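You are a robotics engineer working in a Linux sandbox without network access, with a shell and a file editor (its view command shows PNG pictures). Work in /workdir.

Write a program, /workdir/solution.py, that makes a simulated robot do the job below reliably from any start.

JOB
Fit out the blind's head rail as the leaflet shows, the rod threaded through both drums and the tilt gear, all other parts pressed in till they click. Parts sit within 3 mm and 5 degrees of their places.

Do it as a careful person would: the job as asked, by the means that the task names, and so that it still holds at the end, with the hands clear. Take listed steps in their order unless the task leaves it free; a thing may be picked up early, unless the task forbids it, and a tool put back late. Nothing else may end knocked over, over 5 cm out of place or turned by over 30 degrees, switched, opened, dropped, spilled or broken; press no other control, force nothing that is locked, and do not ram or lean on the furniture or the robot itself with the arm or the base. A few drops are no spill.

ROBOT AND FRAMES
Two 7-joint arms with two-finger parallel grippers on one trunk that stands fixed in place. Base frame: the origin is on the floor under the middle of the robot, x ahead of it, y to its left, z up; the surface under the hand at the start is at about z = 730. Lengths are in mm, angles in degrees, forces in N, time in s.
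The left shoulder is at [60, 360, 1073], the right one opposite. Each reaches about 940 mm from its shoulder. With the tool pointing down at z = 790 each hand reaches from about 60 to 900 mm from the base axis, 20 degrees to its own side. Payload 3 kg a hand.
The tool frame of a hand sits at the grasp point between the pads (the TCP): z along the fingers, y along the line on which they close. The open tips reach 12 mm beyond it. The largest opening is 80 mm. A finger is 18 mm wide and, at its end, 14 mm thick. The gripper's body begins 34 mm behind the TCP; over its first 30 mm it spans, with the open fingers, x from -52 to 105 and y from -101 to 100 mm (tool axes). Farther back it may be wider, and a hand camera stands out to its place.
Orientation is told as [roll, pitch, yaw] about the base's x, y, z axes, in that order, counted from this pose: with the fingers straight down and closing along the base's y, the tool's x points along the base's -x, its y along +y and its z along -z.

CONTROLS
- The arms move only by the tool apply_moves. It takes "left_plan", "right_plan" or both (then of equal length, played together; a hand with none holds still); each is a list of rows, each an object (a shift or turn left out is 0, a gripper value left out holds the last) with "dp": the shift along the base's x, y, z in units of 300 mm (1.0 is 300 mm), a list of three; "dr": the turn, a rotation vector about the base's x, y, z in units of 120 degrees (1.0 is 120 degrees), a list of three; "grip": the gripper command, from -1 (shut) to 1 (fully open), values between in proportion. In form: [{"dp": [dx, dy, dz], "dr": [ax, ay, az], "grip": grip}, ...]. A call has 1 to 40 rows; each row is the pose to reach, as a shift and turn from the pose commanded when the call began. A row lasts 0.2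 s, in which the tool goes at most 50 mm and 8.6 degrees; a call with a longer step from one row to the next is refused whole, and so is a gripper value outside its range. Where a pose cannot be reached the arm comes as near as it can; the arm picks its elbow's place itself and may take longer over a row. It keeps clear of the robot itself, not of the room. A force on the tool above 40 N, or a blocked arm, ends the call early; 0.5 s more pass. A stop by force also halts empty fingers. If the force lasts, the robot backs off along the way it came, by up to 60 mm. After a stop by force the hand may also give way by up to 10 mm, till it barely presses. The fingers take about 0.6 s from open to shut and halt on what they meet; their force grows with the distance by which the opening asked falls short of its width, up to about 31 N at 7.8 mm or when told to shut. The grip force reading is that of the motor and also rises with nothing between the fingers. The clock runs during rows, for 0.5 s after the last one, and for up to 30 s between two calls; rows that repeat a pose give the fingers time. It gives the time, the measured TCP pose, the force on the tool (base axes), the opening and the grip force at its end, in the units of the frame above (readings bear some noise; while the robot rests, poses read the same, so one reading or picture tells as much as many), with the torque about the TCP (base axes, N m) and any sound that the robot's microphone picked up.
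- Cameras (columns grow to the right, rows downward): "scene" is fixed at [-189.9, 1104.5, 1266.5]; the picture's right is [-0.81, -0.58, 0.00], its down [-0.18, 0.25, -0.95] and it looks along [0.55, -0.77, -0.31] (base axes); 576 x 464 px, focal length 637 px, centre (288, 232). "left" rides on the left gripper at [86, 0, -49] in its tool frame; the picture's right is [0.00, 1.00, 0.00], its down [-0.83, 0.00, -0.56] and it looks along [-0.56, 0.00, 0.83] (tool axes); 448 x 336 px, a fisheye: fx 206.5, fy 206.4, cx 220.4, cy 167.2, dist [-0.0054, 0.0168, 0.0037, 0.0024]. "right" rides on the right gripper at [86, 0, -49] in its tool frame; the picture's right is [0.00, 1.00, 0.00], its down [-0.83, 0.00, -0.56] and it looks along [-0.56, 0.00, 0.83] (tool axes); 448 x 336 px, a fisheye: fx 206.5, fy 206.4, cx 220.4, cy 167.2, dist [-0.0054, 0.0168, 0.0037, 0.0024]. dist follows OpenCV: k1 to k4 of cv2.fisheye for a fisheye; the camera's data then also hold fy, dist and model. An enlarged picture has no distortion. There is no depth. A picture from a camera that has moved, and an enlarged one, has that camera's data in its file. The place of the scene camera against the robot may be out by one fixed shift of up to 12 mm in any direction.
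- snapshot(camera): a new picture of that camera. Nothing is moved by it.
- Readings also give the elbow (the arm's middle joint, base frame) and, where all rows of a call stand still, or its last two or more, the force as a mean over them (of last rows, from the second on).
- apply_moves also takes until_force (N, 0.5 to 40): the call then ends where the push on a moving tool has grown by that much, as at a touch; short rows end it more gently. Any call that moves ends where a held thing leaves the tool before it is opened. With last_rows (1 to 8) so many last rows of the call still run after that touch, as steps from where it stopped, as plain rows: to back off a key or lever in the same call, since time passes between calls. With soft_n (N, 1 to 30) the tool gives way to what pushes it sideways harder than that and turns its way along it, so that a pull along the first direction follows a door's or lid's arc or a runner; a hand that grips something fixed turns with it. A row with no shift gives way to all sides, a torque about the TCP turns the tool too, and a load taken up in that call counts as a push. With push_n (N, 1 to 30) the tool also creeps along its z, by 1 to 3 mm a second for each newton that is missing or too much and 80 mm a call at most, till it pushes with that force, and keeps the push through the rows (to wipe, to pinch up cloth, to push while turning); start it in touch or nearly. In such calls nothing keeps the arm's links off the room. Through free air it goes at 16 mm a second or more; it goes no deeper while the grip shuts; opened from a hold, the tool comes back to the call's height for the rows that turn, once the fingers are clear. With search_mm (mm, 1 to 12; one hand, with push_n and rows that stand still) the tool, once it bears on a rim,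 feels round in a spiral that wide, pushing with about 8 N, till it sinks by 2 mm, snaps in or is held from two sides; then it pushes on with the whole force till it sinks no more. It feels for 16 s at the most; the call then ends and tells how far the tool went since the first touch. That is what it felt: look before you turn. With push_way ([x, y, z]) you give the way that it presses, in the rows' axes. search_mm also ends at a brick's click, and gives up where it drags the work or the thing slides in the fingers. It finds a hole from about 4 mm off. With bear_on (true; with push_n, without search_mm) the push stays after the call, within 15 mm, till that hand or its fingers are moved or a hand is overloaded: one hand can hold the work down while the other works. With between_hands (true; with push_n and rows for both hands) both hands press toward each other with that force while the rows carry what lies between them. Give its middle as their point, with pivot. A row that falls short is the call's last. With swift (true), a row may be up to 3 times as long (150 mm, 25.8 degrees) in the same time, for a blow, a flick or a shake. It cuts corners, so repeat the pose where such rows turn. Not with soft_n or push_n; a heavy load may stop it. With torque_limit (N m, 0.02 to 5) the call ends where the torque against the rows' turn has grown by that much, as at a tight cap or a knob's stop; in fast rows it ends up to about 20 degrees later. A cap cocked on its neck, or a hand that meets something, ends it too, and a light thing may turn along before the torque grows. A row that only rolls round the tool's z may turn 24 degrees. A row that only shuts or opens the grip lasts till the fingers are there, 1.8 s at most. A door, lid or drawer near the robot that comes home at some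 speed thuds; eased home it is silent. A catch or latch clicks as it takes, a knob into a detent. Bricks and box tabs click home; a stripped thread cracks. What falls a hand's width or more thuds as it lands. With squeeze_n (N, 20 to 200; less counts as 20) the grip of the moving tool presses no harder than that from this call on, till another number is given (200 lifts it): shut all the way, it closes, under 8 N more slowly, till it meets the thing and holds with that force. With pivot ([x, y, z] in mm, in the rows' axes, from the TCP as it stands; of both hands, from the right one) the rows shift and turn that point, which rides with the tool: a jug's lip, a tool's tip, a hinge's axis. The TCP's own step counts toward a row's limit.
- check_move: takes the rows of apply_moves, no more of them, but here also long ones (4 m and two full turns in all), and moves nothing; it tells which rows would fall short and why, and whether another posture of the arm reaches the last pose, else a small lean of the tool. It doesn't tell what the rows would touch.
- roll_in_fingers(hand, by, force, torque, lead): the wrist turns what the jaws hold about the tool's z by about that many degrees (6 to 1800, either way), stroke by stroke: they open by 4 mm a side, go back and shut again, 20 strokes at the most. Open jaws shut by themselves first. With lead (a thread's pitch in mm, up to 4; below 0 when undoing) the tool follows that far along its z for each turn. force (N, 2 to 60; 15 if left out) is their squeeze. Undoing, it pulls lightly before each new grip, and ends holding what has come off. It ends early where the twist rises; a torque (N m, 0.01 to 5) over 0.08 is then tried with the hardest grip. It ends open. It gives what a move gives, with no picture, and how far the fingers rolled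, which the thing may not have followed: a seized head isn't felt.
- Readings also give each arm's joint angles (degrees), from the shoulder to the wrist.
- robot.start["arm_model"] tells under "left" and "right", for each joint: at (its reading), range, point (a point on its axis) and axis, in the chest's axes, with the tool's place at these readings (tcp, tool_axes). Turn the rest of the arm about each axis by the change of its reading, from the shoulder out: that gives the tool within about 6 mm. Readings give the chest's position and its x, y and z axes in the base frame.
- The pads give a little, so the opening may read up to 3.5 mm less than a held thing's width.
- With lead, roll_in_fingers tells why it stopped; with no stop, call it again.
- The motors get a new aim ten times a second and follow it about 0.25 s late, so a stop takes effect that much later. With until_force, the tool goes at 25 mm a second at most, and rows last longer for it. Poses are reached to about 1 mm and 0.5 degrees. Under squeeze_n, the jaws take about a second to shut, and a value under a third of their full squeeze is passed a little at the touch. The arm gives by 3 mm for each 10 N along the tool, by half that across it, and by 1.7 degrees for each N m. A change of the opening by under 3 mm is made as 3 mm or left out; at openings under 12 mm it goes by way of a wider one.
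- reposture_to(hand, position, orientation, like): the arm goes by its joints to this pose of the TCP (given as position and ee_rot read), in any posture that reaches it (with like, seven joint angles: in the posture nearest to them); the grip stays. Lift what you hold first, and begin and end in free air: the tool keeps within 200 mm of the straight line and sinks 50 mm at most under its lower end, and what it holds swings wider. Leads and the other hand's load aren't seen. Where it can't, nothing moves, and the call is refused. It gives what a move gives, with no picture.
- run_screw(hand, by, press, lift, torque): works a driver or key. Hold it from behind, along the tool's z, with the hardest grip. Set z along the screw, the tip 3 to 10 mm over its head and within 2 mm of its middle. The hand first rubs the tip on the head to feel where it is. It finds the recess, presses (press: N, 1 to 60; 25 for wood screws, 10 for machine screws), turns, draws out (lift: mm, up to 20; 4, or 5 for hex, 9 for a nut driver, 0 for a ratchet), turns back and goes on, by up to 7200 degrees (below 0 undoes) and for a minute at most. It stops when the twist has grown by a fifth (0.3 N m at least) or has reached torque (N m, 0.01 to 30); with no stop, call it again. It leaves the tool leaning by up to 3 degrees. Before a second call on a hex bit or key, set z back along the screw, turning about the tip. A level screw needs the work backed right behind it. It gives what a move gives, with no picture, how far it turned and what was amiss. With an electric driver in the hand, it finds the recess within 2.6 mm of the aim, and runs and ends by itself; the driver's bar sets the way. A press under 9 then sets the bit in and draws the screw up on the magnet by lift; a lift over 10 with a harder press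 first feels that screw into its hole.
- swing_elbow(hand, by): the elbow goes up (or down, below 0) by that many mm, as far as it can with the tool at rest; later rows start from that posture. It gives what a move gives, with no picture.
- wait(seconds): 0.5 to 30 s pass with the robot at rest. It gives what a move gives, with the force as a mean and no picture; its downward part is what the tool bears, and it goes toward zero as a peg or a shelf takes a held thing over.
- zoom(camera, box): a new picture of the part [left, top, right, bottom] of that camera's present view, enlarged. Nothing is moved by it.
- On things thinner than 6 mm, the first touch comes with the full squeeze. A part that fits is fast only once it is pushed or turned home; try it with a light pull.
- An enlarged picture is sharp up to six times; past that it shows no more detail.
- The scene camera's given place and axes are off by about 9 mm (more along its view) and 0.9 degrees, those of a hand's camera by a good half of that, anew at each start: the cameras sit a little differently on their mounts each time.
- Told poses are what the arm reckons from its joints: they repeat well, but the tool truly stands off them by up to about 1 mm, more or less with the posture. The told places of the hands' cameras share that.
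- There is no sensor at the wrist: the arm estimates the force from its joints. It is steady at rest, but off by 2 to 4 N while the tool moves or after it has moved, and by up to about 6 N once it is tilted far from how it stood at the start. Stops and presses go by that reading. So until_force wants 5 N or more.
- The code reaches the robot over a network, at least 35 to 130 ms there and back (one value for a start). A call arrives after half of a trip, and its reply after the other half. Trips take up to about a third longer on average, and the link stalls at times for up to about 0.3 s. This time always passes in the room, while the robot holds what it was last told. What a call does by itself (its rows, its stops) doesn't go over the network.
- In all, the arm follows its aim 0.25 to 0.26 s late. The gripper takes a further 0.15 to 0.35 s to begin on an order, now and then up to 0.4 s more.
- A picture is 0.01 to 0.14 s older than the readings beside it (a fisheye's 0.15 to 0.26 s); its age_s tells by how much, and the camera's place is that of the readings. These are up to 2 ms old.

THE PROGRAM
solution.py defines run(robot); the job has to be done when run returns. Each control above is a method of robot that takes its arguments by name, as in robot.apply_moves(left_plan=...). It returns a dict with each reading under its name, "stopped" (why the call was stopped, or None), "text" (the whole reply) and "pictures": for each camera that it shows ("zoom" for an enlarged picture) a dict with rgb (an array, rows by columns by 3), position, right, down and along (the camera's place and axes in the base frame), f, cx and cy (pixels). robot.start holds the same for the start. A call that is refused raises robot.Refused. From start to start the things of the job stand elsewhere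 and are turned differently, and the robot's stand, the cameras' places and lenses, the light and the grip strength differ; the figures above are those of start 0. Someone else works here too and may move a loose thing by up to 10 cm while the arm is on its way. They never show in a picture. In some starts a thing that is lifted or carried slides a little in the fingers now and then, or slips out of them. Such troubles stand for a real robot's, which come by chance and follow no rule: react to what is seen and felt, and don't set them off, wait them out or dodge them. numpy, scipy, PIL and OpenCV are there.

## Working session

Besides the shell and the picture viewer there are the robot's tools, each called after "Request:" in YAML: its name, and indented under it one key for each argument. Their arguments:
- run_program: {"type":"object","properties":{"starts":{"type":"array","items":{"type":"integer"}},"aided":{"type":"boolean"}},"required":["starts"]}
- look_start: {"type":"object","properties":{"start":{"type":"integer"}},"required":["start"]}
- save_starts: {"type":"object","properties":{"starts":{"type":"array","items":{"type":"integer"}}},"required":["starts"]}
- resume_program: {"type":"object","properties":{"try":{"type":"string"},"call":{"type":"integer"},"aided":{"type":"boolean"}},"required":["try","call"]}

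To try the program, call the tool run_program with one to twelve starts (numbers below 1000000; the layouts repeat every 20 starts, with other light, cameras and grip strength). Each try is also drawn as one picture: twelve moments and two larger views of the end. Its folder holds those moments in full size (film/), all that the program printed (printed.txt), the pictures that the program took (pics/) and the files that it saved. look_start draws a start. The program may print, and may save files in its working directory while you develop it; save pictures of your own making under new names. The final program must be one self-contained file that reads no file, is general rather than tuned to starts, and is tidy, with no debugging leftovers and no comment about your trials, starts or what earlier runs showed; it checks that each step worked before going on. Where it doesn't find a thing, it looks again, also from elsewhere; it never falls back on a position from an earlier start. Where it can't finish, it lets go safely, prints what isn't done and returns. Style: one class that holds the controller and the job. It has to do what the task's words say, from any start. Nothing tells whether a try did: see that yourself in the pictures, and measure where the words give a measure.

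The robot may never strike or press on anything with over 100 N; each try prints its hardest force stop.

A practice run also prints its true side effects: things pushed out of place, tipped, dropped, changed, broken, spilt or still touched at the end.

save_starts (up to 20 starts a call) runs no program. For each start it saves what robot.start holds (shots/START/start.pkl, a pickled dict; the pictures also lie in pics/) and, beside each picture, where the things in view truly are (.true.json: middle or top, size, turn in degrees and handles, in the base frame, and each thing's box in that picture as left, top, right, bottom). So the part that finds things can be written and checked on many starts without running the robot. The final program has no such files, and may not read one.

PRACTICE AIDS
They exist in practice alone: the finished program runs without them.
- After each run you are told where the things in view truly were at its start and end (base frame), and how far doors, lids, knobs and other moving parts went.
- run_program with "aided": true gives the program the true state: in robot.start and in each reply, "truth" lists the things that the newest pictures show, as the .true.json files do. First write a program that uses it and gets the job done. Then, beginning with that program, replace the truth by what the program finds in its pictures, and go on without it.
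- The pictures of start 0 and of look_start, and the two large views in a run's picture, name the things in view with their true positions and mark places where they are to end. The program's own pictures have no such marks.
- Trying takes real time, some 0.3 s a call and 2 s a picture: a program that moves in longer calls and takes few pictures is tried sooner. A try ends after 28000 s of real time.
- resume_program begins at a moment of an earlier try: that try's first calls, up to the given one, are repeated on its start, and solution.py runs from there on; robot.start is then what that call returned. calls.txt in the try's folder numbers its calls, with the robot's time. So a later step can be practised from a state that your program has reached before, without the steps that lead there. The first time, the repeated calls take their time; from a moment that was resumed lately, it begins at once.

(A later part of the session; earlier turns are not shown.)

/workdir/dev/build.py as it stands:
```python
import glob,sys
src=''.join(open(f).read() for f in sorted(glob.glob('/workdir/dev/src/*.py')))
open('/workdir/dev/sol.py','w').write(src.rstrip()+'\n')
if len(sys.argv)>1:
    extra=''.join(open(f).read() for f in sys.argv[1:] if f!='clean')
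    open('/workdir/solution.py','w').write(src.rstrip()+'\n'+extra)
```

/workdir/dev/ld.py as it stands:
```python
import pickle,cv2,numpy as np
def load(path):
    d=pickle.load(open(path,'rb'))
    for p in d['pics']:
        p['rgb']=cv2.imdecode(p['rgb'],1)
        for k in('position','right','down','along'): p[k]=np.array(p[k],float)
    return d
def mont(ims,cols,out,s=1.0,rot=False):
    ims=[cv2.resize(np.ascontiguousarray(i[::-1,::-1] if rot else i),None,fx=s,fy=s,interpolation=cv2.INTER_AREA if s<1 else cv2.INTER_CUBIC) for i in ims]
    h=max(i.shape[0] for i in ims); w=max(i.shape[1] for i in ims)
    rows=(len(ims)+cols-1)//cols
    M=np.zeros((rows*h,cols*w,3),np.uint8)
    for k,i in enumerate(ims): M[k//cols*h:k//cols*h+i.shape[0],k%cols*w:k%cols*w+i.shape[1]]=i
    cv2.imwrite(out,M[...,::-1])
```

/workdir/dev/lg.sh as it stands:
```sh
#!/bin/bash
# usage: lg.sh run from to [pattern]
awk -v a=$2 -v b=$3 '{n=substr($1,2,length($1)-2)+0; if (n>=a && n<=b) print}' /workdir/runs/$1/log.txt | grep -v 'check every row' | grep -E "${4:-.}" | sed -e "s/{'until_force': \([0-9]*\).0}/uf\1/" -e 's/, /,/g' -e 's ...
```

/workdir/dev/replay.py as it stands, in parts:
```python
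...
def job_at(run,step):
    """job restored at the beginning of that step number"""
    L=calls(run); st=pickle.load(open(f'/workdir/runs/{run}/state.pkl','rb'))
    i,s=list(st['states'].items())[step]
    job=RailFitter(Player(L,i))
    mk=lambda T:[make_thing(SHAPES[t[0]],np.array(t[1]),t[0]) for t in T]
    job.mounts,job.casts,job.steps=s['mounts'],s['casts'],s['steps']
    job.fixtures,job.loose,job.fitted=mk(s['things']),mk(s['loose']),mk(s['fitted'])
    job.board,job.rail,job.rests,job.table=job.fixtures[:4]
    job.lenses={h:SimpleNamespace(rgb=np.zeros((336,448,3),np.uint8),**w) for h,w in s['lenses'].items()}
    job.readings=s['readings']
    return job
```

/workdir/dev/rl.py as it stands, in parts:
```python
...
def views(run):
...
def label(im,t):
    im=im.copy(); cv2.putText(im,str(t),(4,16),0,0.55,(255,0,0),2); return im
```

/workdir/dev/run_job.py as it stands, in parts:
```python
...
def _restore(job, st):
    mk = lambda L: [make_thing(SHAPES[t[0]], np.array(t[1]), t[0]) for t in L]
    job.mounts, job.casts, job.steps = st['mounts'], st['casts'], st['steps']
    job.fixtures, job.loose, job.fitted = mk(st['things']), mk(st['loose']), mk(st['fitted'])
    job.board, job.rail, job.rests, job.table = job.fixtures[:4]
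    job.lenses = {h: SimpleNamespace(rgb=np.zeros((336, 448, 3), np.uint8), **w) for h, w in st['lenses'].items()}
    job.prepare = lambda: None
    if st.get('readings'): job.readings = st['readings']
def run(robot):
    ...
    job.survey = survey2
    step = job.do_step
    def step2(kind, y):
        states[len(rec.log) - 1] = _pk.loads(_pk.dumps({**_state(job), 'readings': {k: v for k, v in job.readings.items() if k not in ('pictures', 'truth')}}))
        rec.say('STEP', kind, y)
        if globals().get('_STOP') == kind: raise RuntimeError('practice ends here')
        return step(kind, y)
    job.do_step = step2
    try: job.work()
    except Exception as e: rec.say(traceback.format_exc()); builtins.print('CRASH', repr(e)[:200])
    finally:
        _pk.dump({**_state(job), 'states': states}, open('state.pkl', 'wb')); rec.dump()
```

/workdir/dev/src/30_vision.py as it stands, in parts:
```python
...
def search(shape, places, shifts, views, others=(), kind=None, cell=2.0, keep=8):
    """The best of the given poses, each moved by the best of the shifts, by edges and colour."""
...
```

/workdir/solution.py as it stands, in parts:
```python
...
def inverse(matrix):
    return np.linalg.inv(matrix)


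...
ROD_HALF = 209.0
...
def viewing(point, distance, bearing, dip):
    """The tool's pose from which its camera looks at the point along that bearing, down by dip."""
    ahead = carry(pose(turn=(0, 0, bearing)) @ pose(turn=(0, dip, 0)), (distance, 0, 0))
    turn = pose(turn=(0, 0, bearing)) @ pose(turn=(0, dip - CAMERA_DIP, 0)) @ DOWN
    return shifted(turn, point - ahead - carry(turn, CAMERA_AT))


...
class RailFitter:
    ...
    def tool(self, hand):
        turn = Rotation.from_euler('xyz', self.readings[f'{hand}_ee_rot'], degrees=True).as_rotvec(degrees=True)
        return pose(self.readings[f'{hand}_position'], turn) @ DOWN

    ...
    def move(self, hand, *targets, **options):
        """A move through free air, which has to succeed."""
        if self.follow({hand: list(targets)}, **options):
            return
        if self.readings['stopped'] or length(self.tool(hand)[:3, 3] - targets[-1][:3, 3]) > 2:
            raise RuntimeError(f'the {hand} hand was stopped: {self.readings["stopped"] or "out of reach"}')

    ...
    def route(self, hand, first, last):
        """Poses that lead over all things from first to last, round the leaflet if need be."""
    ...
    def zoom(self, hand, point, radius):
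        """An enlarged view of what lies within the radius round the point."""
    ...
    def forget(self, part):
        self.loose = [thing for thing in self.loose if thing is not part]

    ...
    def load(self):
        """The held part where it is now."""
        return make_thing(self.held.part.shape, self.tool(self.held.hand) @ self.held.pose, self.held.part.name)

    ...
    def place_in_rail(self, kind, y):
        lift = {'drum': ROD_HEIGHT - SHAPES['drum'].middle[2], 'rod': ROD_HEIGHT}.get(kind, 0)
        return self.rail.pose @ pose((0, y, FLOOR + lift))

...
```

```bash
cd /workdir; ls runs/014_start0 | head; cat > dev/sm.py <<'E'
"""Compact summary of dev runs."""
import sys,glob,re
for pat in sys.argv[1:]:
  for d in sorted(glob.glob(f'/workdir/runs/{pat}*')):
    T=open(d+'/log.txt').read().split('\n'); out=[]
    for l in T:
        n=l.split(']')[0][1:]
        if 'STEP' in l: out.append(f' |{n} '+l.split()[2][:2])
        elif 'heard' in l: out.append('*' if 'snap' in l and 'thud' not in l else ' '+re.search(r'heard[^\]]*',l).group(0)+'@'+n)
        if 'passed its limit' in l: out.append(f' LIMIT@{n}')
        if 'out of reach' in l and 'check' not in l: out.append(f' oor@{n}')
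        if 'rearrange -> True' in l: out.append(' MOVE')
        if 'push_home' in l: out.append(' PUSH')
        if 'REFUSED' in l: out.append(f' REFUSED@{n}')
        if 'reposture ' in l: out.append('u')
        if 'PRINT' in l and 'fitted out' not in l: out.append(f' !{n}:'+l.split('PRINT')[1][:60])
        m=re.search(r'misfit -> (\S+)',l)
        if m and float(m.group(1))>0.6: out.append(f' mf{m.group(1)}@{n}')
        m=re.search(r'threaded_tip -> (\S+)',l)
        if m: out.append(f' {float(m.group(1)):.1f}')
        if 'uf' in l or "'until_force': 12" in l:
            if 'stopped' in l: out.append(f' g{n}')
        if l.split(' ')[1:2]==['real']: out.append(' '+l.split('] ')[1])
    print(d.split('/')[-1],''.join(out))
E
python3 dev/sm.py 014; python3 -c "
import cv2,glob
im=cv2.imread('/workdir/runs/003_start0/leaf.png'); print(im.shape); cv2.imwrite('/workdir/dev/out/a.png',cv2.resize(im,None,fx=1300/im.shape[1],fy=1300/im.shape[1],interpolation=cv2.INTER_AREA))"
```

```text
calls.pkl
calls.txt
film
film.png
log.txt
pics
printed.txt
solution.py
state.pkl
014_start0  |23 lo MOVE* |73 ge* |90 pl g102* |106 cr* |122 cru* |140 dr |157 dr |174 ro 200.1 209.5 210.0 |228 br* |245 pl* real 648 sim 464.9
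014_start1  |23 lo* |67 ge* |84 pl* |100 cr* |116 cr* |132 dr |148 dr |165 ro g200 g205 g210 g215 g220 g225 198.6 208.5 209.8 |238 br g251* PUSH |261 pl* real 728 sim 520.9
014_start13  |23 lo g56 MOVE* |74 ge* |91 pl* |107 cr* |123 cru* |141 dr |158 dr |174 ro 203.4 208.8 210.0 |228 br* |245 pl* real 670 sim 496.4
014_start17  |23 lo* |68 ge* |85 plu MOVE* mf0.64@116 |116 cr* |132 cru* |151 dr |167 dr |188 ro g229 202.1 208.5 210.0 |242 br* |259 pl* real 711 sim 524.2
(336, 448, 3)
```

View /workdir/dev/out/a.png

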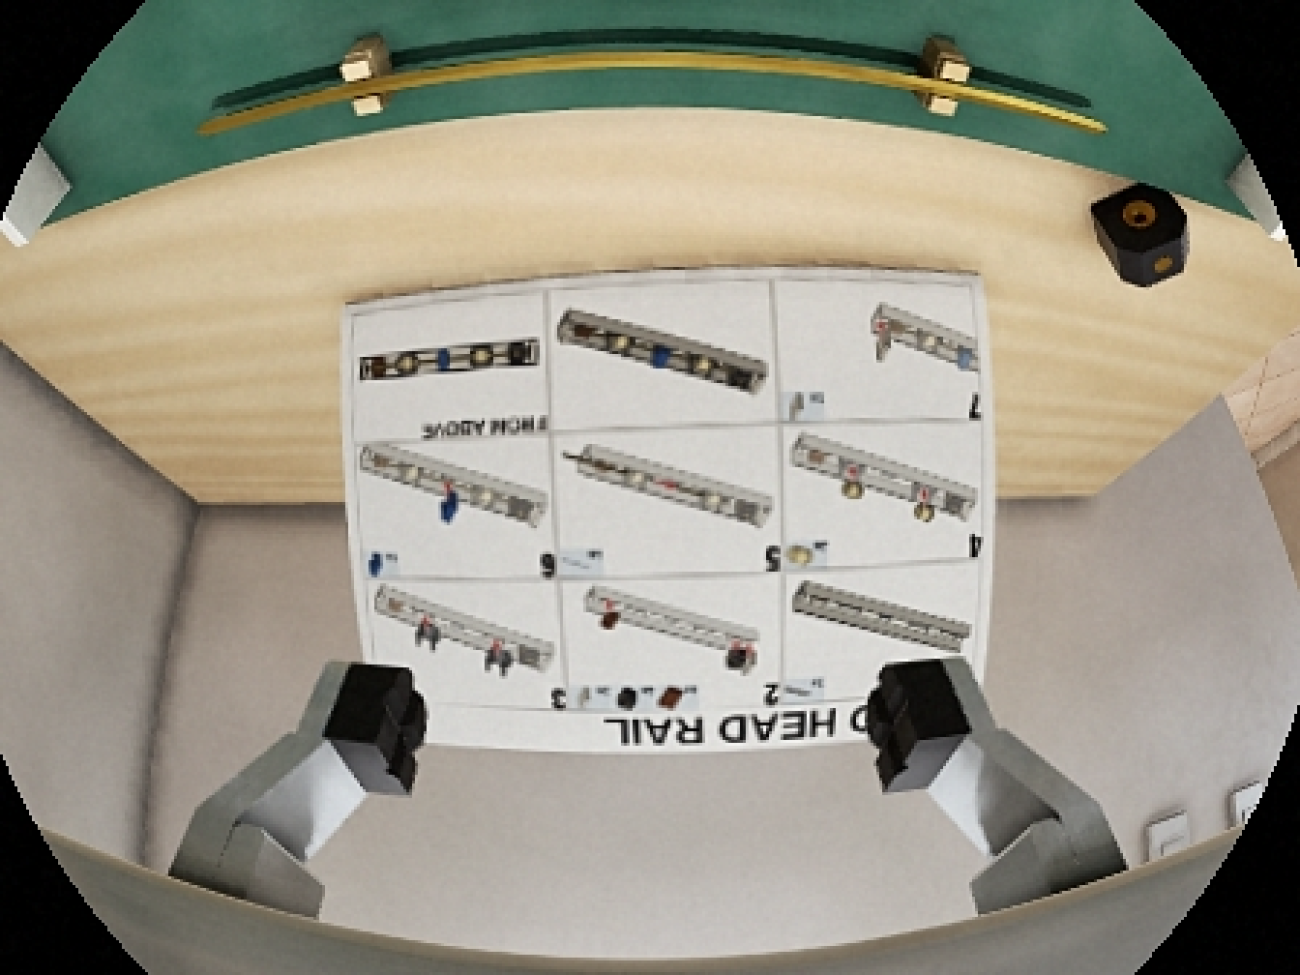

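```bash
cd /workdir && W=125 dev/lg.sh 014_start1 186 233 'uf|sight_rod|o15|o14'; W=150 dev/lg.sh 014_start1 244 261 | grep -v best_fit; W=125 dev/lg.sh 014_start17 220 236 'uf|sight_rod|o15|o14'
```

```text
[188] sight_rod tip [0.77,52.77,-0.21] held <[-0.0,-26.7,10.5] [-127.2,126.9,0.4]>
[193] t365.5 R n2 p[389.9,7.5,784.1] r[-0.1,-0.3,90.4] F[1.1,-2.5,0.4] o14.8 
[194] t370.8 R n4 p[389.7,-102.8,781.2] r[0.3,-0.2,89.9] F[1.1,-0.6,-0.4] o14.8 uf12 
[244] t442.4 L n2 p[498.2,37.1,793.7] r[0.0,0.0,-0.1] F[-0.8,0.2,2.7] o19.5 
[245] t443.7 L n3 p[498.5,36.8,862.3] r[0.0,0.0,-0.1] F[-0.4,0.5,0.5] o18.9 
[246] t445.8 L n7 p[389.9,146.7,863.3] r[0.0,0.0,-0.1] F[0.4,-1.2,2.0] o18.9 
[247] register -> <[-0.1,-1.0,0.0] [-0.0,-0.0,-0.0]> 0.4s
[247] in hand brace moved by <[-0.1,1.2,-13.2] [0.1,-0.5,-0.0]>
[248] t447.8 L n2 p[389.4,147.6,862.8] r[0.2,-0.4,0.4] F[0.7,-1.1,2.3] o18.9 
[249] t448.9 L n2 p[390.4,147.9,862.9] r[0.2,-0.4,-0.1] F[0.1,-0.2,1.9] o18.9 
[250] t449.9 L n2 p[390.3,147.9,863.7] r[-0.3,-0.6,-0.2] F[-0.5,-0.9,1.6] o18.9 
[251] t452.9 L n3 p[389.8,147.2,814.8] r[0.2,-0.6,0.0] F[0.1,0.4,3.0] o18.9 uf12 stopped in row 3 (left hand): force changed by as much as was asked; 
[252] t455.6 L n20 p[390.7,147.2,814.1] r[0.2,-0.7,0.0] F[2.2,0.4,1.0] o18.9 uf24 stopped in row 10 (left hand): force changed by as much as was asked
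[253] t457.0 L n2 p[389.5,147.6,814.4] r[0.2,-0.6,0.0] F[1.2,0.8,1.2] o26.8 
[254] t458.9 L n6 p[389.4,146.7,869.3] r[0.2,-0.6,0.0] F[-1.0,1.1,0.4] o26.8 
[255] register -> <[-0.3,-1.2,0.2] [-0.0,0.0,0.0]> 0.3s
[255] misfit -> 0.56 0.5s
[256] t462.8 L n13 p[390.6,146.6,829.9] r[0.2,0.1,-90.1] F[-2.1,-0.6,2.9] o0.0 
[257] t464.2 L n2 p[390.0,147.2,815.9] r[-0.2,-0.1,-90.0] F[-1.3,1.5,2.8] o0.0 uf12 
[258] t466.8 L n20 p[389.8,147.2,813.4] r[-0.2,-0.1,-90.1] F[-1.2,-0.5,4.1] o0.0 {'until_force': 24.2} ['heard: snap'] stopped in row 10 (left hand): 
[259] t467.9 L n2 p[389.9,147.2,813.4] r[-0.2,-0.1,-90.0] F[-1.1,-0.6,3.2] o0.0 
[260] t469.8 L n6 p[389.6,147.1,867.8] r[-0.2,-0.1,-90.1] F[-0.9,-1.7,2.1] o0.0 
[260] push_home -> None 0.1s
[261] register -> <[-0.2,0.4,0.1] [0.0,-0.0,-0.0]> 0.3s
[261] misfit -> 0.19 0.5s
[261] STEP plug -219
[222] t419.0 R n2 p[340.6,-40.7,782.7] r[-0.1,0.0,90.2] F[-0.8,0.6,-0.4] o14.8 
[223] t424.2 R n4 p[339.2,-152.6,781.8] r[-0.1,-0.1,89.8] F[0.6,0.6,0.5] o14.8 uf12 
```

```bash
cd /workdir && W=112 dev/lg.sh 014_start1 192 233 ' R n' | sed 's/stopped in row/STOP/'; W=112 dev/lg.sh 014_start17 224 236 ' R n' | sed 's/stopped in row/STOP/'; W=112 dev/lg.sh 014_start0 207 222 ' R n' | sed 's/stopped in row/STOP/'; grep calibrate runs/014_start{0,1,17}/log.txt | cut -c1-120
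```

```text
[193] t365.5 R n2 p[389.9,7.5,784.1] r[-0.1,-0.3,90.4] F[1.1,-2.5,0.4] o14.8 
[194] t370.8 R n4 p[389.7,-102.8,781.2] r[0.3,-0.2,89.9] F[1.1,-0.6,-0.4] o14.8 uf12 
[195] t372.3 R n2 p[389.7,-102.8,781.1] r[0.3,-0.2,90.0] F[0.9,-0.9,-0.7] o5.8 
[196] t375.5 R n13 p[390.0,-47.1,781.1] r[-0.3,0.3,90.0] F[1.0,-1.3,0.6] o5.8 uf12 
[197] t376.5 R n2 p[390.6,-48.6,780.9] r[-0.1,0.0,90.0] F[0.3,-0.2,1.0] o5.8 
[198] t377.6 R n2 p[390.0,-46.9,780.7] r[-0.1,0.0,90.0] F[0.8,-0.3,0.8] o5.8 
[199] t378.6 R n2 p[390.1,-47.3,781.5] r[0.6,-0.1,90.0] F[0.2,-0.3,0.6] o5.8 
[200] t380.4 R n9 p[390.3,-33.8,780.5] r[0.3,0.2,89.8] F[0.6,-2.2,-2.1] o5.8 uf12 STOP 5 (right hand):
[201] t381.8 R n4 p[390.2,-48.3,781.3] r[0.0,-0.2,89.9] F[0.6,-1.5,-2.7] o5.8 uf12 
[202] t382.9 R n2 p[390.1,-47.1,781.0] r[0.0,-0.2,90.2] F[0.5,-1.5,-1.0] o5.8 
[203] t383.9 R n2 p[390.1,-47.0,781.0] r[-0.2,0.1,90.2] F[0.4,-0.5,-1.1] o5.8 
[204] t385.0 R n2 p[390.1,-47.9,781.2] r[-0.2,0.1,89.8] F[0.0,-0.7,-1.5] o5.8 
[205] t386.7 R n9 p[389.5,-33.6,780.7] r[-0.2,0.2,89.7] F[1.3,-2.8,0.6] o5.8 uf12 STOP 6 (right hand):
[206] t388.2 R n4 p[390.2,-47.2,781.5] r[0.0,-0.1,89.7] F[1.4,-1.1,0.5] o5.8 uf12 
[207] t389.3 R n2 p[390.2,-47.6,781.2] r[0.0,-0.2,89.8] F[-0.6,0.0,0.7] o5.8 
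[208] t390.3 R n2 p[390.0,-47.4,781.1] r[0.5,-0.1,89.6] F[-0.8,-0.2,1.1] o5.8 
[209] t391.4 R n2 p[390.3,-47.5,781.2] r[-0.2,0.0,89.7] F[0.2,-0.7,0.1] o5.8 
[210] t393.1 R n9 p[389.8,-33.4,780.7] r[-0.1,0.2,89.6] F[-0.3,-2.2,-0.1] o5.8 uf12 STOP 5 (right hand
[211] t394.5 R n4 p[390.4,-47.6,781.6] r[-0.1,0.2,90.2] F[0.0,0.4,-1.0] o5.8 uf12 
[212] t395.6 R n2 p[390.5,-47.4,780.6] r[0.1,-0.1,90.2] F[0.3,1.0,0.1] o5.8 
[213] t396.6 R n2 p[390.2,-47.8,781.3] r[0.1,0.0,90.5] F[0.7,-0.5,0.4] o5.8 
[214] t397.7 R n2 p[390.0,-46.8,781.2] r[0.1,0.0,90.5] F[0.7,-0.6,0.3] o5.8 
[215] t399.5 R n9 p[389.5,-33.2,780.3] r[0.3,0.3,90.1] F[1.4,-0.6,0.0] o5.8 uf12 STOP 6 (right hand): 
[216] t400.9 R n4 p[390.8,-47.7,781.0] r[-0.4,0.0,90.2] F[1.0,-1.8,-0.6] o5.8 uf12 
[217] t402.0 R n2 p[389.5,-47.2,781.3] r[-0.1,0.5,90.1] F[1.1,-1.2,-0.8] o5.8 
[218] t403.0 R n2 p[391.0,-48.0,781.6] r[-0.1,0.6,90.1] F[-0.4,-1.6,-1.4] o5.8 
[219] t404.1 R n2 p[389.6,-47.2,780.9] r[-0.1,0.4,90.0] F[-0.2,-0.3,-1.0] o5.8 
[220] t405.9 R n9 p[389.3,-32.0,780.2] r[0.1,1.0,89.9] F[0.9,-1.2,0.3] o5.8 uf12 STOP 6 (right hand): 
[221] t407.5 R n5 p[390.7,-47.3,781.2] r[0.1,-0.9,90.0] F[0.7,-0.8,-0.1] o5.8 uf12 
[222] t408.6 R n2 p[389.6,-47.5,781.4] r[0.0,-0.6,89.9] F[0.9,-1.2,0.3] o5.8 
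[223] t409.6 R n2 p[390.5,-47.3,781.0] r[0.1,-0.7,90.0] F[0.2,-0.7,0.1] o5.8 
[224] t410.7 R n2 p[389.8,-47.6,781.0] r[-0.1,-0.4,90.0] F[1.6,-1.5,-1.1] o5.8 
[225] t412.5 R n9 p[389.3,-32.0,780.9] r[-0.1,-0.1,90.0] F[2.0,0.0,0.5] o5.8 uf12 STOP 6 (right hand):
[226] t414.2 R n5 p[390.7,-47.4,781.0] r[0.0,-0.3,89.6] F[-1.3,0.0,-0.1] o5.8 uf12 
[227] t415.2 R n2 p[390.4,-47.4,780.9] r[0.0,-0.2,89.3] F[-1.0,-0.5,-0.4] o6.0 
[228] t416.3 R n2 p[390.2,-47.3,780.9] r[-0.2,0.1,89.1] F[-0.6,-0.5,0.2] o6.0 
[229] t417.3 R n2 p[390.0,-47.2,781.0] r[0.3,0.1,89.0] F[-1.5,0.0,-0.1] o6.0 
[230] t419.8 R n9 p[389.7,-10.7,781.0] r[-0.2,0.2,89.3] F[-1.0,-1.0,0.3] o6.0 uf12 
[231] t421.2 R n4 p[390.4,2.3,781.2] r[0.1,-0.1,89.6] F[-0.7,-1.1,-0.6] o5.8 uf12 
[233] t423.2 R n4 p[390.1,12.2,780.7] r[0.1,-0.1,90.1] F[0.7,-1.0,0.4] o5.8 uf12 
[224] t425.4 R n2 p[339.2,-152.6,781.7] r[-0.1,-0.1,89.9] F[0.7,0.6,0.5] o5.8 
[225] t428.5 R n13 p[340.5,-97.1,781.2] r[-0.1,-0.2,90.0] F[1.0,-0.8,3.9] o5.8 uf12 
[226] t429.5 R n2 p[340.0,-96.9,781.4] r[0.0,0.0,89.9] F[1.7,-0.4,3.5] o5.8 
[227] t430.5 R n2 p[340.0,-96.9,781.4] r[0.0,0.0,90.0] F[1.5,-0.5,3.6] o5.8 
[228] t431.4 R n2 p[340.0,-96.9,781.4] r[0.0,0.0,90.0] F[1.5,-0.6,3.6] o5.8 
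[229] t432.9 R n9 p[339.7,-86.1,780.2] r[0.0,0.2,90.0] F[1.8,0.2,2.7] o5.8 uf12 STOP 5 (right hand): f
[230] t434.3 R n4 p[339.8,-96.7,780.4] r[0.0,0.4,90.0] F[-1.4,2.5,0.5] o5.8 uf12 
[231] t435.3 R n2 p[339.9,-97.0,780.8] r[0.3,-0.1,90.1] F[-1.0,-0.5,0.6] o5.8 
[232] t436.2 R n2 p[339.6,-97.4,780.8] r[-0.4,-0.1,90.1] F[2.4,0.6,1.9] o5.8 
[233] t437.2 R n2 p[340.1,-96.2,781.0] r[0.1,0.1,90.1] F[1.2,1.3,-0.6] o5.8 
[234] t439.6 R n9 p[339.6,-59.8,781.3] r[0.1,0.0,90.1] F[0.2,0.6,1.6] o5.8 uf12 
[235] t440.9 R n4 p[340.6,-47.3,781.6] r[0.1,0.0,90.2] F[-0.7,-1.0,1.7] o5.8 uf12 
[207] t355.5 R n4 p[340.4,20.7,781.5] r[0.2,0.1,90.6] F[-0.7,-1.4,-2.9] o6.2 uf12 
[208] t356.4 R n2 p[340.9,20.3,780.1] r[-0.2,-0.2,90.1] F[-1.2,-2.1,-4.1] o6.2 
[209] t357.4 R n2 p[339.9,20.4,780.4] r[0.3,-0.2,90.4] F[-1.0,-2.8,-2.3] o6.2 
[210] t358.4 R n2 p[339.7,20.3,781.1] r[0.3,-0.2,90.5] F[-1.1,-3.0,-3.1] o6.2 
[211] t360.8 R n9 p[340.0,57.4,780.5] r[-0.4,-0.2,90.4] F[-1.3,-1.6,-1.0] o6.2 uf12 
[213] t364.9 R n2 p[340.5,58.3,780.5] r[-0.4,-0.1,90.4] F[-1.7,-0.8,-3.1] o15.2 
[214] t370.1 R n4 p[340.7,-51.8,781.7] r[0.0,0.1,90.5] F[-1.8,-0.3,-2.6] o15.2 uf12 
[215] t371.5 R n2 p[340.7,-51.8,781.6] r[0.0,0.2,90.0] F[-2.2,-0.5,-2.9] o6.0 
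[216] t374.7 R n13 p[340.7,3.3,781.0] r[0.0,0.1,90.4] F[-0.8,-1.3,0.1] o6.0 uf12 
[217] t375.6 R n2 p[340.8,4.7,781.0] r[0.0,0.2,90.4] F[-0.9,-1.9,-1.0] o6.0 
[218] t376.6 R n2 p[340.8,2.8,780.7] r[-0.1,-0.2,90.0] F[-2.0,-1.5,-1.3] o6.0 
[219] t377.6 R n2 p[340.6,3.4,780.7] r[-0.1,-0.2,89.9] F[-1.8,-2.0,-1.6] o6.0 
[220] t380.0 R n9 p[340.6,41.1,781.5] r[0.0,0.0,90.4] F[-2.7,-2.3,-2.5] o6.0 uf12 
[221] t381.4 R n4 p[340.6,53.0,781.6] r[0.0,-0.1,90.3] F[-1.6,-5.1,2.0] o6.0 uf12 
runs/014_start0/log.txt:[14] calibrate -> <[339.8, 197.2, 748.2] [-0.0, 0.0, 0.1]> 3.3s
runs/014_start0/log.txt:[23] calibrate -> <[340.1, 198.1, 748.0] [-0.0, 0.0, 0.2]> 2.9s
runs/014_start1/log.txt:[14] calibrate -> <[390.4, 146.4, 748.1] [-0.0, 0.0, 0.1]> 3.4s
runs/014_start1/log.txt:[23] calibrate -> <[390.7, 146.6, 748.5] [-0.0, 0.0, -0.3]> 2.6s
runs/014_start17/log.txt:[14] calibrate -> <[339.3, 97.0, 748.3] [0.0, 0.0, -0.2]> 3.6s
runs/014_start17/log.txt:[23] calibrate -> <[339.6, 97.1, 747.7] [0.0, 0.0, 0.1]> 2.8s
```

```bash
cd /workdir && cp solution.py dev/last_good_dev.py && cat > dev/mk_test.py <<'E'
"""usage: mk_test.py run step_index body.py  -> solution.py that restores that step's state and runs body(job, rec)"""
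import sys,pickle,subprocess
run,k,body=sys.argv[1],int(sys.argv[2]),sys.argv[3]
st=pickle.load(open(f'/workdir/runs/{run}/state.pkl','rb'))
i,s=list(st['states'].items())[k]
s.pop('readings')
def plain(x):
    import numpy as np
    if isinstance(x,np.ndarray): return 'np.array('+repr(x.tolist())+')'
    if isinstance(x,dict): return '{'+','.join(f'{a!r}:{plain(b)}' for a,b in x.items())+'}'
    if isinstance(x,list): return '['+','.join(map(plain,x))+']'
    if isinstance(x,tuple): return '('+','.join(map(plain,x))+',)'
    return repr(x.item() if hasattr(x,'item') else x)
open('/workdir/dev/out/resume.py','w').write(f'\n_RESUME=_pk.dumps({plain(s)})\n'+(open(body).read() if body!='-' else ''))
subprocess.run(['python3','/workdir/dev/build.py','/workdir/dev/rec.py','/workdir/dev/run_job.py','/workdir/dev/out/resume.py'])
print('state of call',i)
E
sed -i 's/    try: job.work()/    try: _BODY(job, rec) if "_BODY" in globals() else job.work()/' dev/run_job.py
cat > dev/out/body.py <<'E'
def _BODY(job, rec):
    rod = [t for t in job.loose if t.name == 'rod'][0]; job.forget(rod)
    job.held = SimpleNamespace(hand='right', part=rod, pose=inverse(job.tool('right')) @ job.place_in_rail('rod', 163.3 - ROD_HALF), width=6.5)
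    p = job.place_in_rail('rod', 160)[:3, 3]
    for dist, bearing, dip in ((170, 0, 92), (150, 10, 50), (170, 60, 50), (170, 85, 55)):
        try:
            job.move('left', *job.route('left', job.tool('left'), viewing(p, dist, bearing, dip)), opening=80)
            job.zoom('left', p, 30)
        except RuntimeError as e: print(e)
E
python3 dev/mk_test.py 014_start1 7 dev/out/body.py
```

```text
state of call 165
```

Request:
resume_program:
  try: "014_start1"
  call: 200

```text
start 1: the program ran to its end; ended at 391 s after 8 calls; force stops 0; side effects: hb rod is still touched; picture: runs/015_start1/film.png
truly, at the start (base frame, mm): tape drum middle [498.0, -118.0, 766.0], turned -90.0 degrees; tape drum middle [498.0, -203.0, 766.0], turned -90.0 degrees; tilt rod middle [591.0, 17.0, 769.0], turned -90.0 degrees; cord lock middle [416.0, -216.0, 756.0], turned -59.0 degrees; end plug middle [580.0, 357.0, 773.0], turned -90.0 degrees; drum cradle middle [541.0, 441.0, 760.0], turned 10.0 degrees; end plug middle [580.0, -323.0, 773.0], turned -90.0 degrees; drum cradle middle [478.0, 112.0, 769.0], turned -99.0 degrees; tilt gear middle [569.0, 303.0, 773.0], turned 47.0 degrees; centre brace middle [498.0, 37.0, 773.0], turned -90.0 degrees; teal work board middle [470.0, 17.0, 751.0], turned -90.0 degrees; head rail middle [390.0, 147.0, 768.0], turned -90.0 degrees; leaflet middle [850.0, 87.0, 863.0], turned -92.0 degrees
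truly, at the end (base frame, mm): tape drum middle [390.0, 243.0, 773.0], turned -90.0 degrees; tape drum middle [390.0, 54.0, 773.0], turned -90.0 degrees; tilt rod middle [390.0, 103.0, 773.0], turned -90.0 degrees; cord lock middle [390.0, -27.0, 759.0], turned -90.0 degrees; end plug middle [390.0, 367.0, 776.0], turned -90.0 degrees; drum cradle middle [390.0, 243.0, 773.0], turned 90.0 degrees; end plug middle [580.0, -323.0, 773.0], turned -90.0 degrees; drum cradle middle [390.0, 53.0, 773.0], turned -90.0 degrees; tilt gear middle [390.0, 328.0, 776.0], turned 90.0 degrees; centre brace middle [498.0, 37.0, 773.0], turned -90.0 degrees; teal work board middle [470.0, 17.0, 751.0], turned -90.0 degrees; head rail middle [390.0, 148.0, 768.0], turned -90.0 degrees; green work board middle [635.0, 17.0, 619.0], turned -90.0 degrees
```

```bash
cd /workdir/dev && cat > t13.py <<'E'
from rl import *
V,st,L=views(sys.argv[1])
mont([label(cv2.resize(V[i].rgb,(600,600),interpolation=cv2.INTER_CUBIC),i) for i in V],2,'out/b.png')
E
python3 t13.py 015_start1
```

```text
(no output)
```

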